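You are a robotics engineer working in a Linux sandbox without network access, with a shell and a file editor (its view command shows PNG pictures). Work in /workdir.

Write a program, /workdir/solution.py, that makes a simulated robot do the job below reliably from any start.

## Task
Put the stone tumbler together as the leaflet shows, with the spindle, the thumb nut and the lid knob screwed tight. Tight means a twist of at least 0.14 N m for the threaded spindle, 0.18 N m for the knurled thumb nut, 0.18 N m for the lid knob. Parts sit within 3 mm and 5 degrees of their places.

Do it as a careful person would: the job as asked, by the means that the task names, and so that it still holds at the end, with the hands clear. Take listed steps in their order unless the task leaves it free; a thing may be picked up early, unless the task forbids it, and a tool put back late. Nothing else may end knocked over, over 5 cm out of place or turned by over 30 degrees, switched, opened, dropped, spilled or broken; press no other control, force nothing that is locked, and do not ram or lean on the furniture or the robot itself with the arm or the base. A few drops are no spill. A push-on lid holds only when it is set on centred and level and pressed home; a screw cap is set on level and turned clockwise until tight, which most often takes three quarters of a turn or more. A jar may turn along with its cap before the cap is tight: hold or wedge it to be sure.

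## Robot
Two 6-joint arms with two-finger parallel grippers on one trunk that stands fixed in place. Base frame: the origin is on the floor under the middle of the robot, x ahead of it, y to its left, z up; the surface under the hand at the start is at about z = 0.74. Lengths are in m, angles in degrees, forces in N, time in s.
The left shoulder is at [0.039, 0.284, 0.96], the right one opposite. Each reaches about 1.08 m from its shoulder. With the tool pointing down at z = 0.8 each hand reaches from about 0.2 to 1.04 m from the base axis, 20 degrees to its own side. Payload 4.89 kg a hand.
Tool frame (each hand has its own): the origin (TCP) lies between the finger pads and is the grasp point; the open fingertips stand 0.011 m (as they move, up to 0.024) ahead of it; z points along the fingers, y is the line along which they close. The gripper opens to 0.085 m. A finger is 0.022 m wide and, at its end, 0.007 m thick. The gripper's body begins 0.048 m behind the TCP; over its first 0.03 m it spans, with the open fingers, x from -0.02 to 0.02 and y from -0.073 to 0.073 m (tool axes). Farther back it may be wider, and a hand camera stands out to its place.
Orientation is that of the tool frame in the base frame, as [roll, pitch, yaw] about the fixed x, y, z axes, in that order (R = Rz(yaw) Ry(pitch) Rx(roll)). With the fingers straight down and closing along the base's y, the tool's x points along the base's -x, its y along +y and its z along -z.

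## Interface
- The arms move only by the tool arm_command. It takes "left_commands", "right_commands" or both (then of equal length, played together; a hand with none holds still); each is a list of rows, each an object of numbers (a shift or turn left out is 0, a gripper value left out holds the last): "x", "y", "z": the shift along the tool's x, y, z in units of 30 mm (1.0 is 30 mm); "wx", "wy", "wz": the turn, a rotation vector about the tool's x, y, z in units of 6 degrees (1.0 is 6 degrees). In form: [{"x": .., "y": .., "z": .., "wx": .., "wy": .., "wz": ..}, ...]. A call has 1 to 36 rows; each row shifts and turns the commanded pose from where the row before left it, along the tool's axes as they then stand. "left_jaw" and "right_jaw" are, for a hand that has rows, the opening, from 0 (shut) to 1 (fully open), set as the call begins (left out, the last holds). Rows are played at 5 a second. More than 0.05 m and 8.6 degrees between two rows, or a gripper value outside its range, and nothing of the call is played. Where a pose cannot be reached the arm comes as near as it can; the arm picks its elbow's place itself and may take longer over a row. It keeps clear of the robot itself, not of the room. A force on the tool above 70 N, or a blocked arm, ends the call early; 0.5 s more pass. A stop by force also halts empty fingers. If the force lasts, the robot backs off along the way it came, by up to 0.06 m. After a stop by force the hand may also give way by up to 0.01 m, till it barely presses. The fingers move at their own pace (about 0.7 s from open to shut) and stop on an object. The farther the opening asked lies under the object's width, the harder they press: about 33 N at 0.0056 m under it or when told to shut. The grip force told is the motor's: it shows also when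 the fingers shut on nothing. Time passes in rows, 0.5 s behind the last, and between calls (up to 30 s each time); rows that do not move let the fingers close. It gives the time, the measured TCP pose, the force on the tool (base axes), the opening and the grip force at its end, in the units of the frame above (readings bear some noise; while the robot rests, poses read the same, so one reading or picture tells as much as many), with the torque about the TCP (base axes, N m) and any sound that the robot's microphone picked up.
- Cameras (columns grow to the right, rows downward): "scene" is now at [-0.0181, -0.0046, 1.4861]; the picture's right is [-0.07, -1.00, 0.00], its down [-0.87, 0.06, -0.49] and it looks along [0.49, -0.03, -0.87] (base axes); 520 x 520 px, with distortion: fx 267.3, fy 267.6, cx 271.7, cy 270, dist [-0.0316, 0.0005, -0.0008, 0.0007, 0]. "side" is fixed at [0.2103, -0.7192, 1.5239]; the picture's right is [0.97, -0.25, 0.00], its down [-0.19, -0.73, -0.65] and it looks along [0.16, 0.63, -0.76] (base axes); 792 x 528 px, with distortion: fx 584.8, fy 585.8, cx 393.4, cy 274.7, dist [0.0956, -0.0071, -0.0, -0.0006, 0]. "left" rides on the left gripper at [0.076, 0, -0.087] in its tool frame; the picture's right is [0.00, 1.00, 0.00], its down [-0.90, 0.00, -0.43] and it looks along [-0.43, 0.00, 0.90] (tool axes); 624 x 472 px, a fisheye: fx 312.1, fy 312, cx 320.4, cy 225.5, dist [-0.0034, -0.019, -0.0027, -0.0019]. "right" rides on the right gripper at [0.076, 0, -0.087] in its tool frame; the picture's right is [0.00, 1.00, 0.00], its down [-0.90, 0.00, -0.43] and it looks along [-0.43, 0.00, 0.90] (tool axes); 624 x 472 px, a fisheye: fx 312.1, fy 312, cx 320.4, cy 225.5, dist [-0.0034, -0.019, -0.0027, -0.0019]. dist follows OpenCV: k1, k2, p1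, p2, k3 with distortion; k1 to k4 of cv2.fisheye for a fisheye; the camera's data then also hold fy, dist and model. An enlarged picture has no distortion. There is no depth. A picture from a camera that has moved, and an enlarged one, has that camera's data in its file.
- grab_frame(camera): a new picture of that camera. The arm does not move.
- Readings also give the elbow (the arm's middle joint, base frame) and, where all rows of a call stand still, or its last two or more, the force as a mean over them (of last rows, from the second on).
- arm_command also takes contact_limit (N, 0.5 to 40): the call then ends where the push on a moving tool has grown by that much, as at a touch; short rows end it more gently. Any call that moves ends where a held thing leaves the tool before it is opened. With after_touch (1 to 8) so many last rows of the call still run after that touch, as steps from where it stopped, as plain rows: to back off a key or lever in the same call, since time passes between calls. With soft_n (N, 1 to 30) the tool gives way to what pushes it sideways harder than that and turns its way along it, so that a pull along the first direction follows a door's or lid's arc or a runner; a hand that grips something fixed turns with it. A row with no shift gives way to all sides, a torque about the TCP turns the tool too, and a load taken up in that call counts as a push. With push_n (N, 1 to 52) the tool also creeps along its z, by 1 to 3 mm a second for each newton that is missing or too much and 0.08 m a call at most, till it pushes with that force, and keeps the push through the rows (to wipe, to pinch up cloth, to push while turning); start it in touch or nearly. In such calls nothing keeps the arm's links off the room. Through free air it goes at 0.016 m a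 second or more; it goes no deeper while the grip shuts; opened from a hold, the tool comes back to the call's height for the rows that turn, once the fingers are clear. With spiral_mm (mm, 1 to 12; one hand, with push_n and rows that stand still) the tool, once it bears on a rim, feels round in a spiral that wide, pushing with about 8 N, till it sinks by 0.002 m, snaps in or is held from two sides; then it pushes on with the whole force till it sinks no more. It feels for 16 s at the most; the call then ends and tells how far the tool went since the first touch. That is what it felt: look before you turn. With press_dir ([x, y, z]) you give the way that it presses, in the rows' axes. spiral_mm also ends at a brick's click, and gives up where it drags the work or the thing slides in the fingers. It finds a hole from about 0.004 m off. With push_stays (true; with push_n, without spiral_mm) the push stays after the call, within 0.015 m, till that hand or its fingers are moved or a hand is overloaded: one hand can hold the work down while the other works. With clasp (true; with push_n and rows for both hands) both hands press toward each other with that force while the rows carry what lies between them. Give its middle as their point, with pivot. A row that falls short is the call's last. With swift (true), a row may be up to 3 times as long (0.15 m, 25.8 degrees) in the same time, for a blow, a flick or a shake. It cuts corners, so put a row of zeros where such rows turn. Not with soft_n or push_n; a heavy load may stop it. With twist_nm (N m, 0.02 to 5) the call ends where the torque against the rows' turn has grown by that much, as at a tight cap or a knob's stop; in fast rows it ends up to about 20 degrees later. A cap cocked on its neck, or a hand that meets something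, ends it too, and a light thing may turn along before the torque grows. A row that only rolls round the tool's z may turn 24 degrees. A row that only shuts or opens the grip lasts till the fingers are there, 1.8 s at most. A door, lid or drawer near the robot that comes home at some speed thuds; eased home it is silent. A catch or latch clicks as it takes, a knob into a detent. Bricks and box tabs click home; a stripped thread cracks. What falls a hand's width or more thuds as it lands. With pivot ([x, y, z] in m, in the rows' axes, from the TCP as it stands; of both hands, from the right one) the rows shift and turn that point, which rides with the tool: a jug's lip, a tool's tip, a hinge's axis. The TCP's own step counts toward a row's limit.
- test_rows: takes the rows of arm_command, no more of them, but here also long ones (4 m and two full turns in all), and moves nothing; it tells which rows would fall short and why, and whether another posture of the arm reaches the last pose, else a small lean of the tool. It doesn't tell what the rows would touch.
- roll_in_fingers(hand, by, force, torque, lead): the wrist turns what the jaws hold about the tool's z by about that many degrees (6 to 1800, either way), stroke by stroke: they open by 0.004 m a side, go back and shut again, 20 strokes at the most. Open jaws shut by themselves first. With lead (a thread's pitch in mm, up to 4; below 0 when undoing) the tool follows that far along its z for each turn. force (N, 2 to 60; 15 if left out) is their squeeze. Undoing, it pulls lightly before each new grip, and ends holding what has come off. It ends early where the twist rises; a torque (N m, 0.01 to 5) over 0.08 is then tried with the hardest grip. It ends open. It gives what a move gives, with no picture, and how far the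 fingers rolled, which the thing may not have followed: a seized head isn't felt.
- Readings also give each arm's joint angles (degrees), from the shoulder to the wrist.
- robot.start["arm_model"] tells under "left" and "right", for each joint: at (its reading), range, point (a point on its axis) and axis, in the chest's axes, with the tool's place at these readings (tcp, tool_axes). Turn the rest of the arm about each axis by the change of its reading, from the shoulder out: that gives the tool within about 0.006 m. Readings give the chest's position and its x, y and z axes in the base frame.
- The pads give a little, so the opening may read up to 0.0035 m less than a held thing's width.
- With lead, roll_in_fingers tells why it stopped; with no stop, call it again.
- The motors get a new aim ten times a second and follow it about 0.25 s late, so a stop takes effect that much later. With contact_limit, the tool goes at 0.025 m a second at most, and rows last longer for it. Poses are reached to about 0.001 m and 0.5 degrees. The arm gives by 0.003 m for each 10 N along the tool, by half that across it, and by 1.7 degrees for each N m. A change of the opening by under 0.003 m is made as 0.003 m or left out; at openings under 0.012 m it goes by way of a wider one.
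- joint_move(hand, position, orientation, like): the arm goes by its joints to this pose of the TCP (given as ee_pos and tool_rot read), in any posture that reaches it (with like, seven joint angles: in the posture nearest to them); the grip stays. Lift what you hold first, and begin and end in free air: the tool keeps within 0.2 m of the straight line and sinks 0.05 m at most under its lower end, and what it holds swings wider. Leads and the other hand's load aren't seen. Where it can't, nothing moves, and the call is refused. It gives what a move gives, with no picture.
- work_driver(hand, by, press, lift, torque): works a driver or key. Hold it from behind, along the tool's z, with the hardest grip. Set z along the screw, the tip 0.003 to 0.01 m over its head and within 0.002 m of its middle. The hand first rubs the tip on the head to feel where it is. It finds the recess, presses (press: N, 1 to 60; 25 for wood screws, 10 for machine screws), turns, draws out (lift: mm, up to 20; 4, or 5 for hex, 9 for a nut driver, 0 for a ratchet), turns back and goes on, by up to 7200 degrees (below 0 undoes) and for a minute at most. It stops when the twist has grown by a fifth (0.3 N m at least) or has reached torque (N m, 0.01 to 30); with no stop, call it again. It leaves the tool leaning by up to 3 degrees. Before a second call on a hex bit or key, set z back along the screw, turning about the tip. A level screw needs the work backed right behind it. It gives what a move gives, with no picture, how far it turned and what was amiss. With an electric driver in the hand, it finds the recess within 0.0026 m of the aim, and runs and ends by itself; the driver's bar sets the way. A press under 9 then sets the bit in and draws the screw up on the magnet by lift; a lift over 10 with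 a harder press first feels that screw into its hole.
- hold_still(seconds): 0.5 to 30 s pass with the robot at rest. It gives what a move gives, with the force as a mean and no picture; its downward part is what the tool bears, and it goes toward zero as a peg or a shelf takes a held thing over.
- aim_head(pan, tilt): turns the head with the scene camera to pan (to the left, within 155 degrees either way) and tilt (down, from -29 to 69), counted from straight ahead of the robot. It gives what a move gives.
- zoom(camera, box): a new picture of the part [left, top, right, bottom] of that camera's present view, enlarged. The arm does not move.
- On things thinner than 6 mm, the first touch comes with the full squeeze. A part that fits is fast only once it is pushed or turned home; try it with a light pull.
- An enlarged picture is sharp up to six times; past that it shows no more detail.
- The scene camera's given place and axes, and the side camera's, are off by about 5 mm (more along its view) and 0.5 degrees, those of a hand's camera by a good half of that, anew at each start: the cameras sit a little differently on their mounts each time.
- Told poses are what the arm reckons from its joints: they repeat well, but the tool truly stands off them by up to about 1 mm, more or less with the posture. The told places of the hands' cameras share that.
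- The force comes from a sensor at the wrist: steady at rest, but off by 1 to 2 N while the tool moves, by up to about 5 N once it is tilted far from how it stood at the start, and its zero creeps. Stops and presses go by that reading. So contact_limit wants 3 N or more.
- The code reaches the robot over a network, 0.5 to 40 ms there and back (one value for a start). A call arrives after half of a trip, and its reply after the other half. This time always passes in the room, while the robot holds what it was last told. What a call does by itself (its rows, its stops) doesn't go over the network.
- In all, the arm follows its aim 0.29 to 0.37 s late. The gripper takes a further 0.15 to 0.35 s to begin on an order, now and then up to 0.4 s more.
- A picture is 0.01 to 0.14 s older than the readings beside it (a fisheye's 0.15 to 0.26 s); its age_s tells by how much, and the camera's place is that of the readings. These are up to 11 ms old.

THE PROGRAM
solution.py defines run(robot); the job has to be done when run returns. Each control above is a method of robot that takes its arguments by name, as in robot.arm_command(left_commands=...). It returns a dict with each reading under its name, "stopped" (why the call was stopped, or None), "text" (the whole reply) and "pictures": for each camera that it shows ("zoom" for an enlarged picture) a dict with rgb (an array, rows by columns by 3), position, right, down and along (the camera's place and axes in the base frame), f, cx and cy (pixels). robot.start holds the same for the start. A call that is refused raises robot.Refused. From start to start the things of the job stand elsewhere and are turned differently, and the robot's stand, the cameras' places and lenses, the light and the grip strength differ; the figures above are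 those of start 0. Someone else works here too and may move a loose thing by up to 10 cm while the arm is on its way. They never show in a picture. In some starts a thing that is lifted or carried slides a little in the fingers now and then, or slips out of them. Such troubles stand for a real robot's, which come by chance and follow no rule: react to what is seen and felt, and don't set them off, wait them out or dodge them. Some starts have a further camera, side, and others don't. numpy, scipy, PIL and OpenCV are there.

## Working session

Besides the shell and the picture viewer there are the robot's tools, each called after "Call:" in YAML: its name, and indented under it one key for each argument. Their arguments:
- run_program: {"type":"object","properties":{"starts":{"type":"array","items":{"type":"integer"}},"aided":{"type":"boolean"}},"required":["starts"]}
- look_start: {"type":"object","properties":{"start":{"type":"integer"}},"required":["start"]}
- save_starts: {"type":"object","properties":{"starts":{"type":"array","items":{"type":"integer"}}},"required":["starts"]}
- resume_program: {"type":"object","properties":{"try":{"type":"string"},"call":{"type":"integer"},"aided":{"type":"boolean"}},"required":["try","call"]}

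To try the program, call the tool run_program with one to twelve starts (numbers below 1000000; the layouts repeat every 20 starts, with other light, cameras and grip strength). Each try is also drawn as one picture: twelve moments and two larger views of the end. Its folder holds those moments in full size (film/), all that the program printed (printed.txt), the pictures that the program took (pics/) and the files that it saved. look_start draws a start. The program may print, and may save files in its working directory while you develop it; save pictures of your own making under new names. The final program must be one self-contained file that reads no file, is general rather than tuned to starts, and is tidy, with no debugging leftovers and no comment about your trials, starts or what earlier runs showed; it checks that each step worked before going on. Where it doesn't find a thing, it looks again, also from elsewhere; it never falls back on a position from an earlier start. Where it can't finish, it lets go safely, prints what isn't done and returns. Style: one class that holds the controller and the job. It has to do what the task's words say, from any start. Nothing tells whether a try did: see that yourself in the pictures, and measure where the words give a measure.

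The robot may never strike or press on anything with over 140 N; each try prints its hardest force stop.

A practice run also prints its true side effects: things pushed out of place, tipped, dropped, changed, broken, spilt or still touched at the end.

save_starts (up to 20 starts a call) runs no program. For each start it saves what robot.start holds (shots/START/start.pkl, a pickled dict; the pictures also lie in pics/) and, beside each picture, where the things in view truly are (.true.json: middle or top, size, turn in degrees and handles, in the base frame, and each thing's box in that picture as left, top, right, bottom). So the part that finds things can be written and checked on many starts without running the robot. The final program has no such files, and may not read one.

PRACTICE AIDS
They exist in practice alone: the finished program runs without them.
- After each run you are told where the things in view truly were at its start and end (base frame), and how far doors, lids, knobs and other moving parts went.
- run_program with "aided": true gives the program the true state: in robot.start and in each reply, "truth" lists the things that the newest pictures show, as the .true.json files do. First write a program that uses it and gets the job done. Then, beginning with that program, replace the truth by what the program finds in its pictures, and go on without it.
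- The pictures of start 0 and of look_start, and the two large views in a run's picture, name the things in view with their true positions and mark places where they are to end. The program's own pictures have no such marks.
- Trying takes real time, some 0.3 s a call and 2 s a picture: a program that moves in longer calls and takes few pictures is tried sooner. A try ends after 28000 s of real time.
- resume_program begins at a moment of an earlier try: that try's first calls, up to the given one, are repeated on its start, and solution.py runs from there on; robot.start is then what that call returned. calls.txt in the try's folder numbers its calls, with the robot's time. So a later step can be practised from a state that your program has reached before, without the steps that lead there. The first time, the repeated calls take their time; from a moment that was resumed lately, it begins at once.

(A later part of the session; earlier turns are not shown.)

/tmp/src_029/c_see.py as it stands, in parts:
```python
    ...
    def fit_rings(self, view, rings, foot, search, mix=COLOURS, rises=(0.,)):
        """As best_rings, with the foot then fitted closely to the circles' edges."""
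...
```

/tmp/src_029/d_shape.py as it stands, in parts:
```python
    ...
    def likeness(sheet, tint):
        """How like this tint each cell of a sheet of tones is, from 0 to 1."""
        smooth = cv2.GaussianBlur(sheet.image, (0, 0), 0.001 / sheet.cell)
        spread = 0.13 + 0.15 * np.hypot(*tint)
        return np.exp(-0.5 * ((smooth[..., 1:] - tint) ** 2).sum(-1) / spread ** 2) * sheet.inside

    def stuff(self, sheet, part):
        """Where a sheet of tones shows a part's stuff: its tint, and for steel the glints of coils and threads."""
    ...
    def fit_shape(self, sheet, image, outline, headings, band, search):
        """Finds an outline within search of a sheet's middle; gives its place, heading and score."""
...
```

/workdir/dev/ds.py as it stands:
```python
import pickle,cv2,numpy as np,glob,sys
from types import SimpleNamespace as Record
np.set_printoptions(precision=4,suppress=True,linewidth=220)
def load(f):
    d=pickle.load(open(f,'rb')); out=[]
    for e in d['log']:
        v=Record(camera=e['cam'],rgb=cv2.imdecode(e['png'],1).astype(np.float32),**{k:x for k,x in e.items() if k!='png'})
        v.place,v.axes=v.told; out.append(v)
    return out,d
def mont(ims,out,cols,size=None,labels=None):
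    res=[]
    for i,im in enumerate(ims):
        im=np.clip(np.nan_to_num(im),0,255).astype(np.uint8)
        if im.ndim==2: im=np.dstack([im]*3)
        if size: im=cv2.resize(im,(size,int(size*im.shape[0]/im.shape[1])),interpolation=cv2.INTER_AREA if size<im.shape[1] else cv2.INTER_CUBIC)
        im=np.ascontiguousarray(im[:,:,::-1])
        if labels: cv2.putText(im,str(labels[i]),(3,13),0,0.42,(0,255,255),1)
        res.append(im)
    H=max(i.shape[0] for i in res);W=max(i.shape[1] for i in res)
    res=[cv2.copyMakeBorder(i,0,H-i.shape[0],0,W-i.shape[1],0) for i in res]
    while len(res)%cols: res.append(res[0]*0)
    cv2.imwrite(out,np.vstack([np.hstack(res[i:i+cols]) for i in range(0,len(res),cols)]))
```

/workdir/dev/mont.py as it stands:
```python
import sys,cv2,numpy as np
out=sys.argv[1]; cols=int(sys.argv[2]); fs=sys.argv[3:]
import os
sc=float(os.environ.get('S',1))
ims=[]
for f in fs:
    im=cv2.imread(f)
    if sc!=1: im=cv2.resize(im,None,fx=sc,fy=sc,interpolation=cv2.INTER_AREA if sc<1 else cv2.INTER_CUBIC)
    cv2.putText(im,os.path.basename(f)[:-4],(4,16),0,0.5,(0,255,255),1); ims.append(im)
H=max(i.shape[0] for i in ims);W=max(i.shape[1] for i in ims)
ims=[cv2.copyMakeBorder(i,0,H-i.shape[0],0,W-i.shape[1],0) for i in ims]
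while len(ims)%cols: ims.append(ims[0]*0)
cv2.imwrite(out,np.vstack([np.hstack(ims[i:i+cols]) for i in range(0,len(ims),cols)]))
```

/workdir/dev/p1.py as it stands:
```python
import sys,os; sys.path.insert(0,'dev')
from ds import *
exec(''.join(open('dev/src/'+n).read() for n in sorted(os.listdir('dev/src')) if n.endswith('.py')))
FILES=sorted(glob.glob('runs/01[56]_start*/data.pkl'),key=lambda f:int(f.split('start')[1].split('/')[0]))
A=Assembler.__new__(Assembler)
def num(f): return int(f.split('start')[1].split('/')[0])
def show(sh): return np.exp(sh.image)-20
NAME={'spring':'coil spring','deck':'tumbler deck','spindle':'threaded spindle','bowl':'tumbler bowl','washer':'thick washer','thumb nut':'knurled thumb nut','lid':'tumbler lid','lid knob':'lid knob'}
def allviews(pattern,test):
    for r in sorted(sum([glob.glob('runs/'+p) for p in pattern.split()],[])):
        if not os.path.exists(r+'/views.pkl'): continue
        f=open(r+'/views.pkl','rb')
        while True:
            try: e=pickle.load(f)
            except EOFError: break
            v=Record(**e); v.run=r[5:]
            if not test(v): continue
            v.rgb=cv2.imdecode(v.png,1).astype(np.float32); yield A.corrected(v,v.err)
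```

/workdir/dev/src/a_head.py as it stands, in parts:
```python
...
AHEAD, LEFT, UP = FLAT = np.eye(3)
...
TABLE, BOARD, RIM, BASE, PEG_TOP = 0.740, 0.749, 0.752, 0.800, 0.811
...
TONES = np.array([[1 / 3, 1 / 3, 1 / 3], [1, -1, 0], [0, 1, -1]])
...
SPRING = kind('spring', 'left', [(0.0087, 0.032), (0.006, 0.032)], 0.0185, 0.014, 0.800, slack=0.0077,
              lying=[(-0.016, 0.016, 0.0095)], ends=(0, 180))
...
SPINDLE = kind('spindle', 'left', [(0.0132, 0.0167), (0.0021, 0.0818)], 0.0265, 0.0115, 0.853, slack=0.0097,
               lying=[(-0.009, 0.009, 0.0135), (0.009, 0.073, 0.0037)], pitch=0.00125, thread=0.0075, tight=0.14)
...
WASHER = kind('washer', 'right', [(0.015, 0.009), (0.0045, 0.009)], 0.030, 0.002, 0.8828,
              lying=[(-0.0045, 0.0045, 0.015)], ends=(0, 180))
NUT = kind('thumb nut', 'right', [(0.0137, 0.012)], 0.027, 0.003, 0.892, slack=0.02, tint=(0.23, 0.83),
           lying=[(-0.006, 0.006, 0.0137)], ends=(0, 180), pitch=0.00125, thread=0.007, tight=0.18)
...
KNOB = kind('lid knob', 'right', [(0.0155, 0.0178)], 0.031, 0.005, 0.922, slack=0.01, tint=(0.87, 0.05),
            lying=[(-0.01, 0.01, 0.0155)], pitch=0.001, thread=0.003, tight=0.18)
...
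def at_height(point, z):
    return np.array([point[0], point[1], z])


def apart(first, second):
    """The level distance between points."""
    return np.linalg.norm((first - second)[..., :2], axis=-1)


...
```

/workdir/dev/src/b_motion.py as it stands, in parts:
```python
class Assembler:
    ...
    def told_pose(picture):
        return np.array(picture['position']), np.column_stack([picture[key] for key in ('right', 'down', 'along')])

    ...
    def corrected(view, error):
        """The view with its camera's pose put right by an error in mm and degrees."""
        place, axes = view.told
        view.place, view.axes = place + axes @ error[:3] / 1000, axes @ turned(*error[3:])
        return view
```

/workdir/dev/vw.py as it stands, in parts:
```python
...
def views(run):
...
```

```bash
cd /workdir && sed -n 45,215p runs/035_start119/calls.txt | cut -c1-110
```

```text
45 83.0 s arm_command
46 83.0 s zoom
47 83.7 s test_rows
48 86.7 s arm_command
49 86.7 s zoom
50 88.8 s test_rows
51 92.5 s arm_command
52 92.5 s zoom
53 92.8 s test_rows
54 96.4 s arm_command
55 101.2 s arm_command
56 103.8 s arm_command
57 104.9 s test_rows
58 106.4 s arm_command
59 106.5 s test_rows
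60 110.1 s arm_command
61 110.1 s zoom
62 112.1 s test_rows
63 115.5 s arm_command
64 115.5 s zoom
65 115.9 s test_rows
66 118.9 s arm_command
67 118.9 s zoom
68 119.5 s test_rows
69 121.5 s arm_command
70 125.7 s arm_command
71 127.3 s arm_command
72 131.6 s arm_command
73 131.6 s zoom
74 133.4 s arm_command
75 135.5 s arm_command
76 137.1 s arm_command
77 138.9 s arm_command
78 138.9 s test_rows
79 140.8 s arm_command
80 140.8 s zoom
81 140.8 s test_rows
82 144.2 s arm_command
83 144.2 s zoom
84 146.3 s test_rows
85 149.8 s arm_command
86 149.8 s zoom
87 150.1 s test_rows
88 152.7 s arm_command
89 152.7 s zoom
90 153.2 s test_rows
91 155.3 s arm_command
92 159.5 s arm_command
93 161.1 s arm_command
94 164.9 s arm_command
95 164.9 s zoom
96 166.8 s arm_command
97 170.3 s arm_command
98 171.8 s arm_command
99 173.6 s arm_command
100 173.6 s test_rows
101 175.4 s arm_command
102 175.4 s zoom
103 175.4 s test_rows
104 178.8 s arm_command
105 178.9 s zoom
106 181.0 s test_rows
107 184.4 s arm_command
108 184.4 s zoom
109 184.7 s test_rows
110 187.9 s arm_command
111 187.9 s zoom
112 188.4 s test_rows
113 190.4 s arm_command
114 194.4 s arm_command
115 195.9 s arm_command
116 200.7 s arm_command
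117 200.7 s zoom
118 202.3 s arm_command
119 205.8 s arm_command
120 207.2 s arm_command
121 209.0 s arm_command
122 209.0 s test_rows
123 210.8 s arm_command
124 210.8 s zoom
125 210.9 s test_rows
126 214.7 s arm_command
127 214.7 s zoom
128 216.7 s test_rows
129 220.1 s arm_command
130 220.1 s zoom
131 220.4 s test_rows
132 224.4 s arm_command
133 224.4 s zoom
134 226.6 s test_rows
135 230.4 s arm_command
136 230.4 s zoom
137 232.4 s test_rows
138 236.2 s arm_command
139 236.2 s zoom
140 240.5 s arm_command
141 240.5 s test_rows
142 242.9 s arm_command
143 242.9 s zoom
144 247.2 s test_rows
145 249.8 s arm_command
146 249.8 s zoom
147 254.2 s test_rows
148 258.4 s arm_command
149 258.4 s zoom
150 262.6 s arm_command
151 262.6 s test_rows
152 266.6 s arm_command
153 266.6 s zoom
154 266.9 s test_rows
155 270.0 s arm_command
156 270.0 s zoom
157 272.3 s test_rows
158 275.7 s arm_command
159 275.7 s zoom
160 276.1 s test_rows
161 280.1 s arm_command
162 280.1 s zoom
163 282.5 s test_rows
164 286.4 s arm_command
165 286.4 s zoom
166 288.8 s test_rows
167 292.6 s arm_command
168 292.6 s zoom
169 296.9 s arm_command
170 296.9 s test_rows
171 299.3 s arm_command
172 299.4 s zoom
173 303.9 s test_rows
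174 306.5 s arm_command
175 306.5 s zoom
176 312.3 s arm_command
177 312.3 s test_rows
178 314.5 s arm_command
179 314.5 s zoom
180 316.8 s test_rows
181 320.2 s arm_command
182 320.2 s zoom
183 320.6 s test_rows
184 324.6 s arm_command
185 324.6 s zoom
186 326.9 s test_rows
187 330.7 s arm_command
188 330.7 s zoom
189 333.0 s test_rows
190 336.8 s arm_command
191 336.8 s zoom
192 341.1 s arm_command
193 341.1 s test_rows
194 343.5 s arm_command
195 343.5 s zoom
196 348.1 s test_rows
197 350.7 s arm_command
198 350.8 s zoom
199 355.1 s test_rows
200 359.3 s arm_command
201 359.3 s zoom
202 363.5 s arm_command
203 363.5 s test_rows
204 367.5 s arm_command
205 367.6 s zoom
206 367.9 s test_rows
207 370.9 s arm_command
208 370.9 s zoom
209 373.4 s test_rows
210 376.8 s arm_command
211 376.8 s zoom
212 377.1 s test_rows
213 381.1 s arm_command
214 381.2 s zoom
215 383.5 s test_rows
```

```bash
cd /workdir && P=runs/035_start112/pics; ls $P | grep png | sed -n 38,60p | tr '\n' ' '; S=0.6 python dev/mont.py my/m112.png 3 $P/180_zoom.png $P/183_zoom.png $P/186_zoom.png $P/190_zoom.png $P/193_zoom.png $P/198_zoom.png $P/201_zoom.png $P/205_zoom.png $P/209_zoom.png; P=runs/035_start119/pics; ls $P | grep png | sed -n 15,50p | tr '\n' ' '; cat runs/035_start112/pics/183_zoom.json
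```

```text
161_zoom.png 165_zoom.png 166_zoom.png 177_zoom.png 180_zoom.png 183_zoom.png 186_zoom.png 190_zoom.png 193_zoom.png 198_zoom.png 201_zoom.png 205_zoom.png 209_zoom.png 212_zoom.png 216_zoom.png 219_zoom.png 222_zoom.png 225_zoom.png 230_zoom.png 233_zoom.png 238_zoom.png 241_zoom.png 244_zoom.png 040_zoom.png 044_zoom.png 054_zoom.png 058_zoom.png 061_zoom.png 065_zoom.png 077_zoom.png 080_zoom.png 084_zoom.png 091_zoom.png 100_zoom.png 103_zoom.png 107_zoom.png 110_zoom.png 117_zoom.png 125_zoom.png 128_zoom.png 132_zoom.png 135_zoom.png 142_zoom.png 150_zoom.png 153_zoom.png 157_zoom.png 160_zoom.png 164_zoom.png 167_zoom.png 172_zoom.png 175_zoom.png 179_zoom.png 183_zoom.png 186_zoom.png 190_zoom.png 193_zoom.png 196_zoom.png 200_zoom.png 204_zoom.png {"position": [0.4293, 0.2376, 1.0182], "right": [-0.0028, 1.0, -0.0021], "down": [0.9021, 0.0035, 0.4313], "along": [0.4313, -0.0008, -0.9022], "f": 709.0, "cx": 313.1, "cy": 676.1, "age_s": 0.236}
```

View /workdir/my/m112.png

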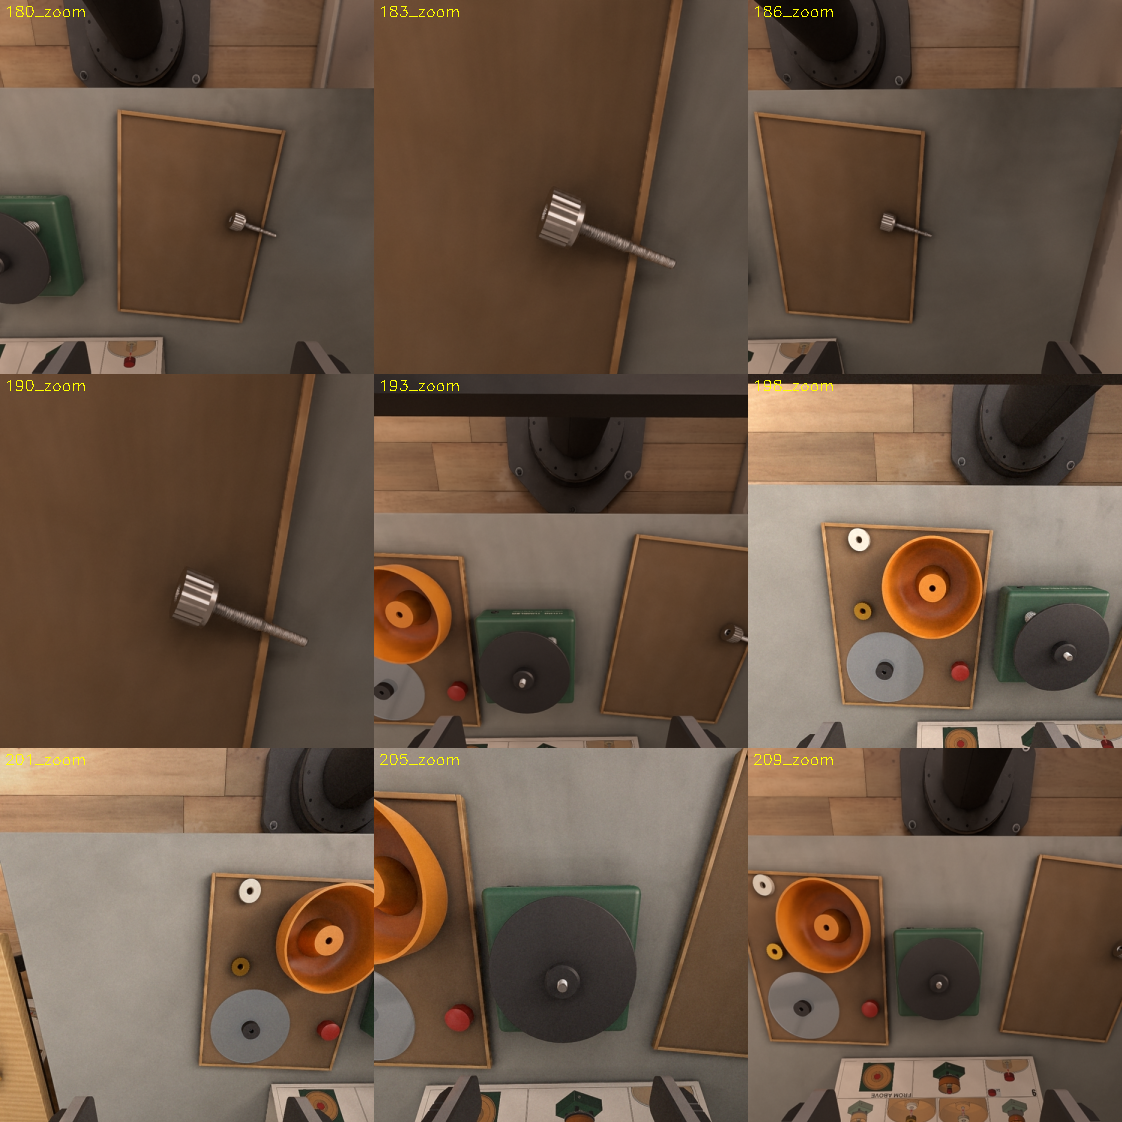

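```bash
cd /workdir && cat > dev/r1.py <<'EOF'
exec(open('dev/p1.py').read())
import json
def pic(run,n):
    p='runs/%s/pics/%03d_zoom'%(run,n); j=json.load(open(p+'.json')); rgb=cv2.imread(p+'.png')[...,::-1].astype(np.float32)
    v=Record(rgb=np.ascontiguousarray(rgb),told=A.told_pose(j),matrix=np.array([[j['f'],0,j['cx']],[0,j['f'],j['cy']],[0,0,1]]))
    return A.corrected(v,np.zeros(6))
EOF
cat > /tmp/t.py <<'EOF'
exec(open('dev/r1.py').read())
for n in (183,190):
    v=pic('035_start112',n); part=SPINDLE
    foot0=np.array([0.441,0.238,BOARD])
    foot,cl=A.fit_rings(v,part.rings,foot0,0.014); print(foot,cl)
    sheet=A.sheet(v,foot0+UP*part.lying[0][2],0.095,0.0005,mix=TONES)
    st=A.stuff(sheet,part)
    print(A.fit_shape(sheet,st,part.lying,np.arange(0,360,6),0.004,0.015))
    rgb=A.sheet(v,foot0+UP*part.lying[0][2],0.095,0.0005)
    cv2.imwrite('my/st%d.png'%n,np.hstack([show(rgb)[...,::-1],np.repeat(st[...,None],3,2)*255,np.repeat(A.likeness(sheet,part.tint)[...,None],3,2)*255]))
    print(A.fit_rings(v,[part.crown],foot0,0.02,rises=np.arange(0,0.021,0.002)))
EOF
python /tmp/t.py
```

```text
[0.4378 0.2319 0.749 ] 0.2581567
(array([0.4375, 0.2375, 0.7625]), np.float64(69.6), np.float64(0.3153219223022461))
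(array([0.4382, 0.236 , 0.7374]), np.float32(0.3606773))
[0.4392 0.2351 0.749 ] 0.22724888
(array([0.438 , 0.238 , 0.7625]), np.float64(69.6), np.float64(0.31327369809150696))
(array([0.4387, 0.2367, 0.7358]), np.float32(0.41350716))[ WARN:0@1.860] global loadsave.cpp:1063 imwrite_ Unsupported depth image for selected encoder is fallbacked to CV_8U.
```

View /workdir/my/st183.png

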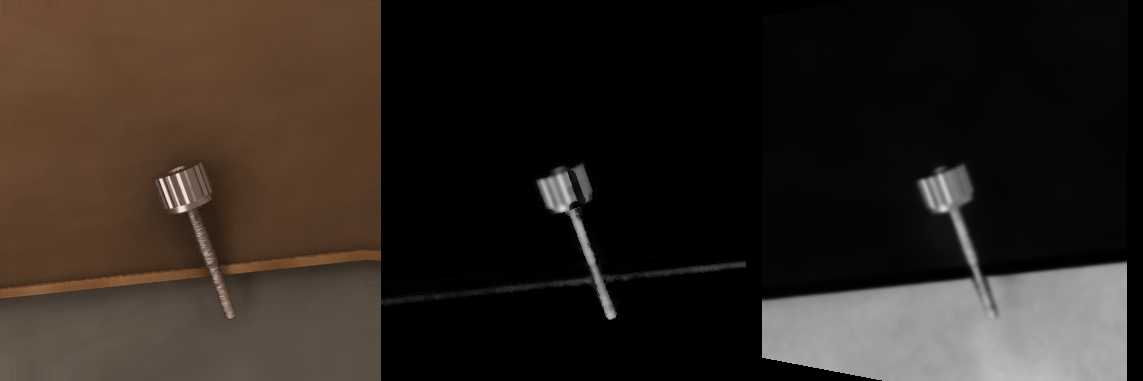

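```bash
cd /workdir && P=runs/035_start119/pics; S=0.6 python dev/mont.py my/m119.png 3 $P/054_zoom.png $P/058_zoom.png $P/061_zoom.png $P/153_zoom.png $P/157_zoom.png $P/160_zoom.png $P/164_zoom.png $P/167_zoom.png $P/183_zoom.png
```

```text
(no output)
```

View /workdir/my/m119.png

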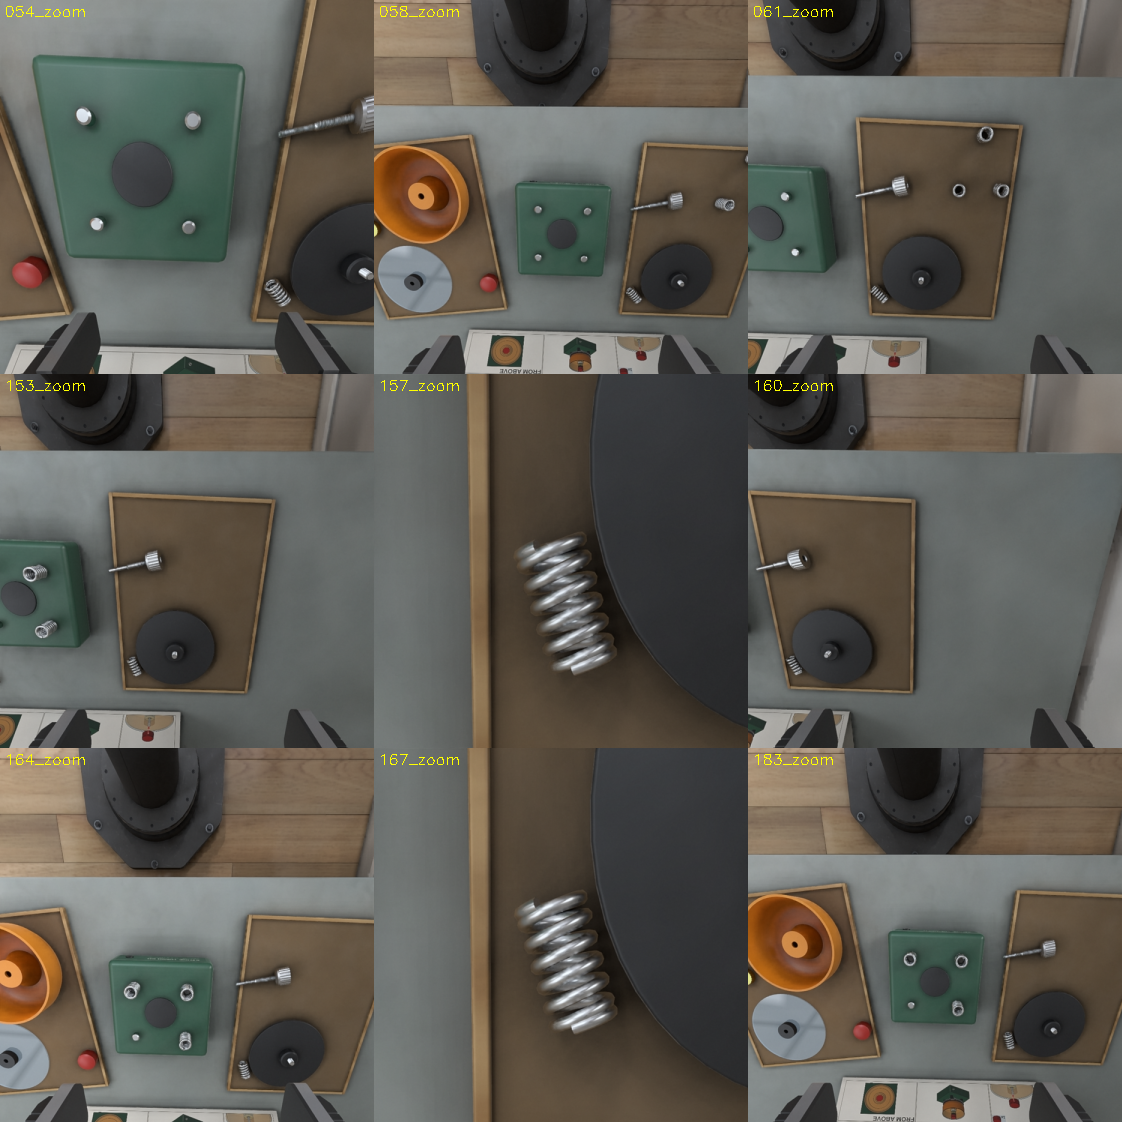

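```bash
cd /workdir && ls runs | wc -l; ls runs/*/views.pkl | wc -l; nproc; free -g | head -2; cat > /tmp/t.py <<'EOF'
exec(open('dev/p1.py').read())
from multiprocessing import Pool
def job(r):
    out=[]
    for v in allviews(r,lambda v:v.tag in('calibrate','inspect')):
        if v.tag=='calibrate':
            if any(o[0]=='cal' and o[2]==v.cam for o in out): continue
            s=A.sheet(v,v.centre,0.06,0.002,mix=TONES)
            g=np.median(s.image[(s.off>0.028)&(s.off<0.04)],axis=0); d=np.median(s.image[s.off<0.015],axis=0)
            out.append(('cal',v.run,v.cam,g,d))
        else:
            for part in (SPINDLE,SPRING,KNOB,NUT,WASHER):
                for t in v.truth.get(NAME[part.name],[]):
                    if apart(np.array(t['centre']),v.centre)<(0.035 if part is SPINDLE else 0.012):
                        foot=at_height(v.centre,v.centre[2]-min(part.height,0.02))
                        radius = 0.085 if part is SPINDLE else part.radius + 0.03
                        f,cl=A.fit_rings(v,part.rings,foot,0.014)
                        sheet=A.sheet(v,foot+UP*part.lying[0][2],radius+0.01,0.0005,mix=TONES)
                        p,h,sc=A.fit_shape(sheet,A.stuff(sheet,part),part.lying,np.arange(0,360,6),0.004,0.015)
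                        m=apart(sheet.points,p)<0.007
                        out.append(('ins',v.run,v.cam,part.name,t.get('tilt'),cl,sc,np.median(sheet.image[m],axis=0),v.n))
    return out
rs=[os.path.basename(os.path.dirname(f)) for f in glob.glob('runs/*/views.pkl')]
cv2.setNumThreads(1)
with Pool(4) as p: res=sum(p.map(job,rs),[])
pickle.dump(res,open('/tmp/audit1.pkl','wb')); print(len(res))
EOF
time python /tmp/t.py
```

```text
134
87
2
               total        used        free      shared  buff/cache   available
Mem:               3           0           3           0           0           3
1199
real	4m35.287s
user	8m21.770s
sys	0m25.225s
```

```bash
cd /workdir && cat > /tmp/t.py <<'EOF'
import pickle,numpy as np
np.set_printoptions(precision=2,suppress=True,linewidth=200)
res=pickle.load(open('/tmp/audit1.pkl','rb'))
cal={(r[1],r[2]):r[3:] for r in res if r[0]=='cal'}
G=np.array([c[0] for c in cal.values()]);D=np.array([c[1] for c in cal.values()])
print(len(cal),'green',G.mean(0),G.std(0),G.min(0),G.max(0));print('disc',D.mean(0),D.std(0),D.min(0),D.max(0))
for name in('spindle','spring','lid knob','thumb nut','washer'):
    R=[r for r in res if r[0]=='ins' and r[3]==name]
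    up=[r for r in R if r[4] is None or r[4]<10]; ly=[r for r in R if r[4] is not None and 60<r[4]<120]
    print(name,'upright',len(up),'clar',np.percentile([r[5] for r in up],[0,2,10,50]),'score',np.percentile([r[6] for r in up],[0,50,90,100]))
    if ly: print('   lying',len(ly),'clar',np.percentile([r[5] for r in ly],[50,90,100]),'score',np.percentile([r[6] for r in ly],[0,2,10,50]))
    S=[(r[7],*cal[(r[1],r[2])]) for r in (ly if name=='spindle' else up) if (r[1],r[2]) in cal]
    S=np.array(S); print('   tint',S[:,0].mean(0),S[:,0].std(0),'less green',(S[:,0]-S[:,1]).mean(0),(S[:,0]-S[:,1]).std(0),'less disc',(S[:,0]-S[:,2]).mean(0),(S[:,0]-S[:,2]).std(0))
for r in sorted([r for r in res if r[0]=='ins' and r[3]=='spindle' and r[4] and r[4]>60],key=lambda r:r[6])[:12]: print(r,cal.get((r[1],r[2])))
EOF
python /tmp/t.py; cat > /tmp/t2.py <<'EOF'
exec(open('dev/r1.py').read())
v=pic('035_start112',13); s=A.sheet(v,np.array([0.48,-0.096,BASE]),0.06,0.002,mix=TONES)
print(np.median(s.image[(s.off>0.028)&(s.off<0.04)],axis=0),np.median(s.image[s.off<0.015],axis=0))
v=pic('035_start112',183); s=A.sheet(v,np.array([0.4375,0.2375,0.7625]),0.007,0.0005,mix=TONES); print(np.median(s.image[s.off<0.007],axis=0))
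EOF
python /tmp/t2.py
```

```text
160 green [ 4.69 -0.25  0.14] [0.13 0.04 0.04] [ 4.48 -0.34  0.06] [ 5.   -0.15  0.24]
disc [ 4.5   0.01 -0.  ] [0.12 0.03 0.03] [ 4.26 -0.04 -0.07] [4.81 0.1  0.06]
spindle upright 74 clar [0.59 0.62 0.64 0.71] score [0.06 0.1  0.14 0.15]
   lying 141 clar [0.31 0.37 0.45] score [0.17 0.41 0.49 0.57]
   tint [5.21 0.02 0.02] [0.25 0.03 0.03] less green [ 0.49  0.27 -0.11] [0.25 0.03 0.02] less disc [0.67 0.01 0.03] [0.25 0.02 0.02]
spring upright 375 clar [0.83 0.87 0.92 0.96] score [0.24 0.35 0.42 0.51]
   lying 119 clar [0.26 0.3  0.37] score [0.47 0.47 0.48 0.6 ]
   tint [4.21 0.08 0.08] [0.32 0.05 0.05] less green [-0.52  0.32 -0.06] [0.31 0.04 0.04] less disc [-0.33  0.07  0.09] [0.31 0.04 0.03]
lid knob upright 52 clar [0.93 0.93 0.93 0.94] score [0.5  0.56 0.6  0.64]
   lying 17 clar [0.41 0.45 0.46] score [0.59 0.59 0.62 0.75]
   tint [4.65 0.86 0.07] [0.15 0.07 0.04] less green [-0.02  1.11 -0.08] [0.11 0.08 0.02] less disc [0.18 0.84 0.07] [0.11 0.07 0.02]
thumb nut upright 64 clar [0.78 0.78 0.79 0.8 ] score [0.3  0.48 0.5  0.51]
   lying 2 clar [0.36 0.38 0.38] score [0.75 0.75 0.75 0.76]
   tint [4.84 0.22 0.86] [0.25 0.04 0.06] less green [0.15 0.47 0.72] [0.16 0.05 0.04] less disc [0.35 0.21 0.86] [0.17 0.03 0.04]
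washer upright 136 clar [0.82 0.82 0.87 0.98] score [0.01 0.36 0.41 0.47]
   lying 1 clar [0.18 0.18 0.18] score [0.13 0.13 0.13 0.13]
   tint [5.4  0.02 0.05] [0.31 0.03 0.03] less green [ 0.75  0.28 -0.1 ] [0.31 0.03 0.02] less disc [0.96 0.01 0.05] [0.31 0.02 0.02]
('ins', '023_start51', 'left', 'spindle', 99, np.float32(0.34438643), np.float64(0.16860128939151764), array([3.79, 0.15, 0.13], dtype=float32), 128) (array([ 4.73, -0.2 ,  0.15], dtype=float32), array([4.53, 0.04, 0.01], dtype=float32))
('ins', '029_start75', 'left', 'spindle', 99, np.float32(0.23258476), np.float64(0.20693884789943695), array([3.55, 0.11, 0.14], dtype=float32), 105) (array([ 4.71, -0.25,  0.18], dtype=float32), array([4.53, 0.01, 0.04], dtype=float32))
('ins', '030_start68', 'left', 'spindle', 103, np.float32(0.22669029), np.float64(0.39489859342575073), array([4.86, 0.03, 0.05], dtype=float32), 176) (array([ 4.58, -0.25,  0.14], dtype=float32), array([4.39, 0.  , 0.  ], dtype=float32))
('ins', '029_start83', 'left', 'spindle', 99, np.float32(0.26919106), np.float64(0.41475310921669006), array([5.06, 0.05, 0.03], dtype=float32), 218) (array([ 4.72, -0.23,  0.12], dtype=float32), array([ 4.54,  0.02, -0.02], dtype=float32))
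('ins', '023_start51', 'left', 'spindle', 99, np.float32(0.29099753), np.float64(0.4466283917427063), array([4.86, 0.06, 0.07], dtype=float32), 174) (array([ 4.73, -0.2 ,  0.15], dtype=float32), array([4.53, 0.04, 0.01], dtype=float32))
('ins', '034_start82', 'left', 'spindle', 99, np.float32(0.33103845), np.float64(0.4579433798789978), array([5.09, 0.01, 0.03], dtype=float32), 9) None
('ins', '029_start77', 'left', 'spindle', 114, np.float32(0.3333592), np.float64(0.4687696397304535), array([5.4 , 0.07, 0.02], dtype=float32), 223) (array([ 4.66, -0.18,  0.15], dtype=float32), array([4.49, 0.06, 0.01], dtype=float32))
('ins', '029_start74', 'left', 'spindle', 107, np.float32(0.32780766), np.float64(0.47375717759132385), array([5.04, 0.05, 0.02], dtype=float32), 165) (array([ 4.64, -0.24,  0.14], dtype=float32), array([4.46, 0.02, 0.  ], dtype=float32))
('ins', '030_start74', 'left', 'spindle', 107, np.float32(0.3210074), np.float64(0.48009681701660156), array([5.01, 0.05, 0.03], dtype=float32), 156) (array([ 4.64, -0.24,  0.14], dtype=float32), array([4.46, 0.02, 0.  ], dtype=float32))
('ins', '025_start63', 'left', 'spindle', 99, np.float32(0.29510707), np.float64(0.48043137788772583), array([5.32, 0.03, 0.04], dtype=float32), 240) (array([ 4.91, -0.24,  0.14], dtype=float32), array([4.72, 0.02, 0.  ], dtype=float32))
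('ins', '021_start12', 'left', 'spindle', 100, np.float32(0.21996745), np.float64(0.4819706976413727), array([ 5.13,  0.02, -0.  ], dtype=float32), 225) (array([ 4.76, -0.29,  0.11], dtype=float32), array([ 4.56, -0.01, -0.04], dtype=float32))
('ins', '018_start3', 'left', 'spindle', 99, np.float32(0.26220208), np.float64(0.484663188457489), array([5.06, 0.06, 0.08], dtype=float32), 124) (array([ 4.61, -0.22,  0.2 ], dtype=float32), array([4.42, 0.04, 0.05], dtype=float32))
[ 4.4343 -0.157   0.2159] [4.1605 0.119  0.0585]
[4.7786 0.1568 0.1074]
```

```bash
cd /workdir && cat dev/drops.py; cat dev/ds.py; cat dev/ed.py; cat dev/lg.sh; python - <<'EOF'
import pickle
res=pickle.load(open('/tmp/audit1.pkl','rb'))
for r in res:
    if r[0]=='ins' and r[3] in('washer','thumb nut') and r[4] and r[4]>10: print(r)
EOF
```

```text
import glob,re,sys,numpy as np
for r in sorted(sum([glob.glob('/workdir/runs/'+p+'*') for p in sys.argv[1:]],[])):
    try: L=open(r+'/log.txt').read().split('\n')
    except: continue
    for i,l in enumerate(L):
        m=re.match(r'TROUBLE the (.*) left the fingers',l)
        if m:
            prev=[x for x in L[max(0,i-30):i] if x.startswith('#')]
            f=lambda x:re.search(r't(\d+) \w n(\d+) \[(.*?)\]',x).groups()
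            row=re.search(r'row (\d+)',prev[-1])
            nxt=next((x for x in L[i:] if x.startswith('inspect '+m[1])),'')
            t=re.search(r'truth (.*)',nxt)
            print(r[14:],m[1],'from',np.round(np.array(f(prev[-2])[2].split(),float),2),'at',np.round(np.array(f(prev[-1])[2].split(),float),2),'row',row and row[1],'/',f(prev[-1])[1],'->',t and t[1])
import pickle,cv2,numpy as np,glob,sys
from types import SimpleNamespace as Record
np.set_printoptions(precision=4,suppress=True,linewidth=220)
def load(f):
    d=pickle.load(open(f,'rb')); out=[]
    for e in d['log']:
        v=Record(camera=e['cam'],rgb=cv2.imdecode(e['png'],1).astype(np.float32),**{k:x for k,x in e.items() if k!='png'})
        v.place,v.axes=v.told; out.append(v)
    return out,d
def mont(ims,out,cols,size=None,labels=None):
    res=[]
    for i,im in enumerate(ims):
        im=np.clip(np.nan_to_num(im),0,255).astype(np.uint8)
        if im.ndim==2: im=np.dstack([im]*3)
        if size: im=cv2.resize(im,(size,int(size*im.shape[0]/im.shape[1])),interpolation=cv2.INTER_AREA if size<im.shape[1] else cv2.INTER_CUBIC)
        im=np.ascontiguousarray(im[:,:,::-1])
        if labels: cv2.putText(im,str(labels[i]),(3,13),0,0.42,(0,255,255),1)
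        res.append(im)
    H=max(i.shape[0] for i in res);W=max(i.shape[1] for i in res)
    res=[cv2.copyMakeBorder(i,0,H-i.shape[0],0,W-i.shape[1],0) for i in res]
    while len(res)%cols: res.append(res[0]*0)
    cv2.imwrite(out,np.vstack([np.hstack(res[i:i+cols]) for i in range(0,len(res),cols)]))
import glob
def rep(old,new,count=1):
    hits=[f for f in sorted(glob.glob('/workdir/dev/src/*.py'))+['/workdir/dev/hook.py'] if old in open(f).read()]
    assert len(hits)==1,(old[:60],hits)
    s=open(hits[0]).read(); assert s.count(old)==count,(old[:60],s.count(old)); open(hits[0],'w').write(s.replace(old,new))
def method(name,new):
    """replace a whole method of the class"""
    import re
    for f in sorted(glob.glob('/workdir/dev/src/*.py')):
        s=open(f).read(); m=re.search(r'^(    @staticmethod\n)?    def %s\(.*?(?=^    (def |@|# ---)|^def |\Z)'%name,s,re.S|re.M)
        if m:
            open(f,'w').write(s[:m.start()]+(new.strip('\n')+'\n\n' if new.strip() else '')+s[m.end():]); return
    raise KeyError(name)
# usage: lg.sh run from-pattern [lines]
sed -n "/$2/,\$p" runs/$1/log.txt | grep -v "^survey\|^left_\|^right_\|^left" | sed 's/stopped in row/ST/; s/(left hand)//; s/(right hand)//; s/the force on the tool changed.*/touch/; s/np.float64//g; s/array//g; s/{.hand.*}//; s/time_s.*//; s/contact_limit/cl/; s/  */ /g' | cut -c1-${4:-170} | head -${3:-40}
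('ins', '025_start63', 'left', 'washer', 90, np.float32(0.17869344), np.float64(0.13464562594890594), array([4.9731436 , 0.        , 0.04471588], dtype=float32), 476)
('ins', '025_start67', 'right', 'washer', 180, np.float32(0.98153985), np.float64(0.3289512097835541), array([5.6003556e+00, 7.4148178e-03, 5.4368973e-03], dtype=float32), 412)
('ins', '029_start74', 'right', 'thumb nut', 90, np.float32(0.381401), np.float64(0.7640549540519714), array([4.591859  , 0.26170373, 0.900403  ], dtype=float32), 347)
('ins', '029_start74', 'right', 'thumb nut', 90, np.float32(0.3295079), np.float64(0.7479050159454346), array([4.772727  , 0.25596714, 0.9136901 ], dtype=float32), 362)
```

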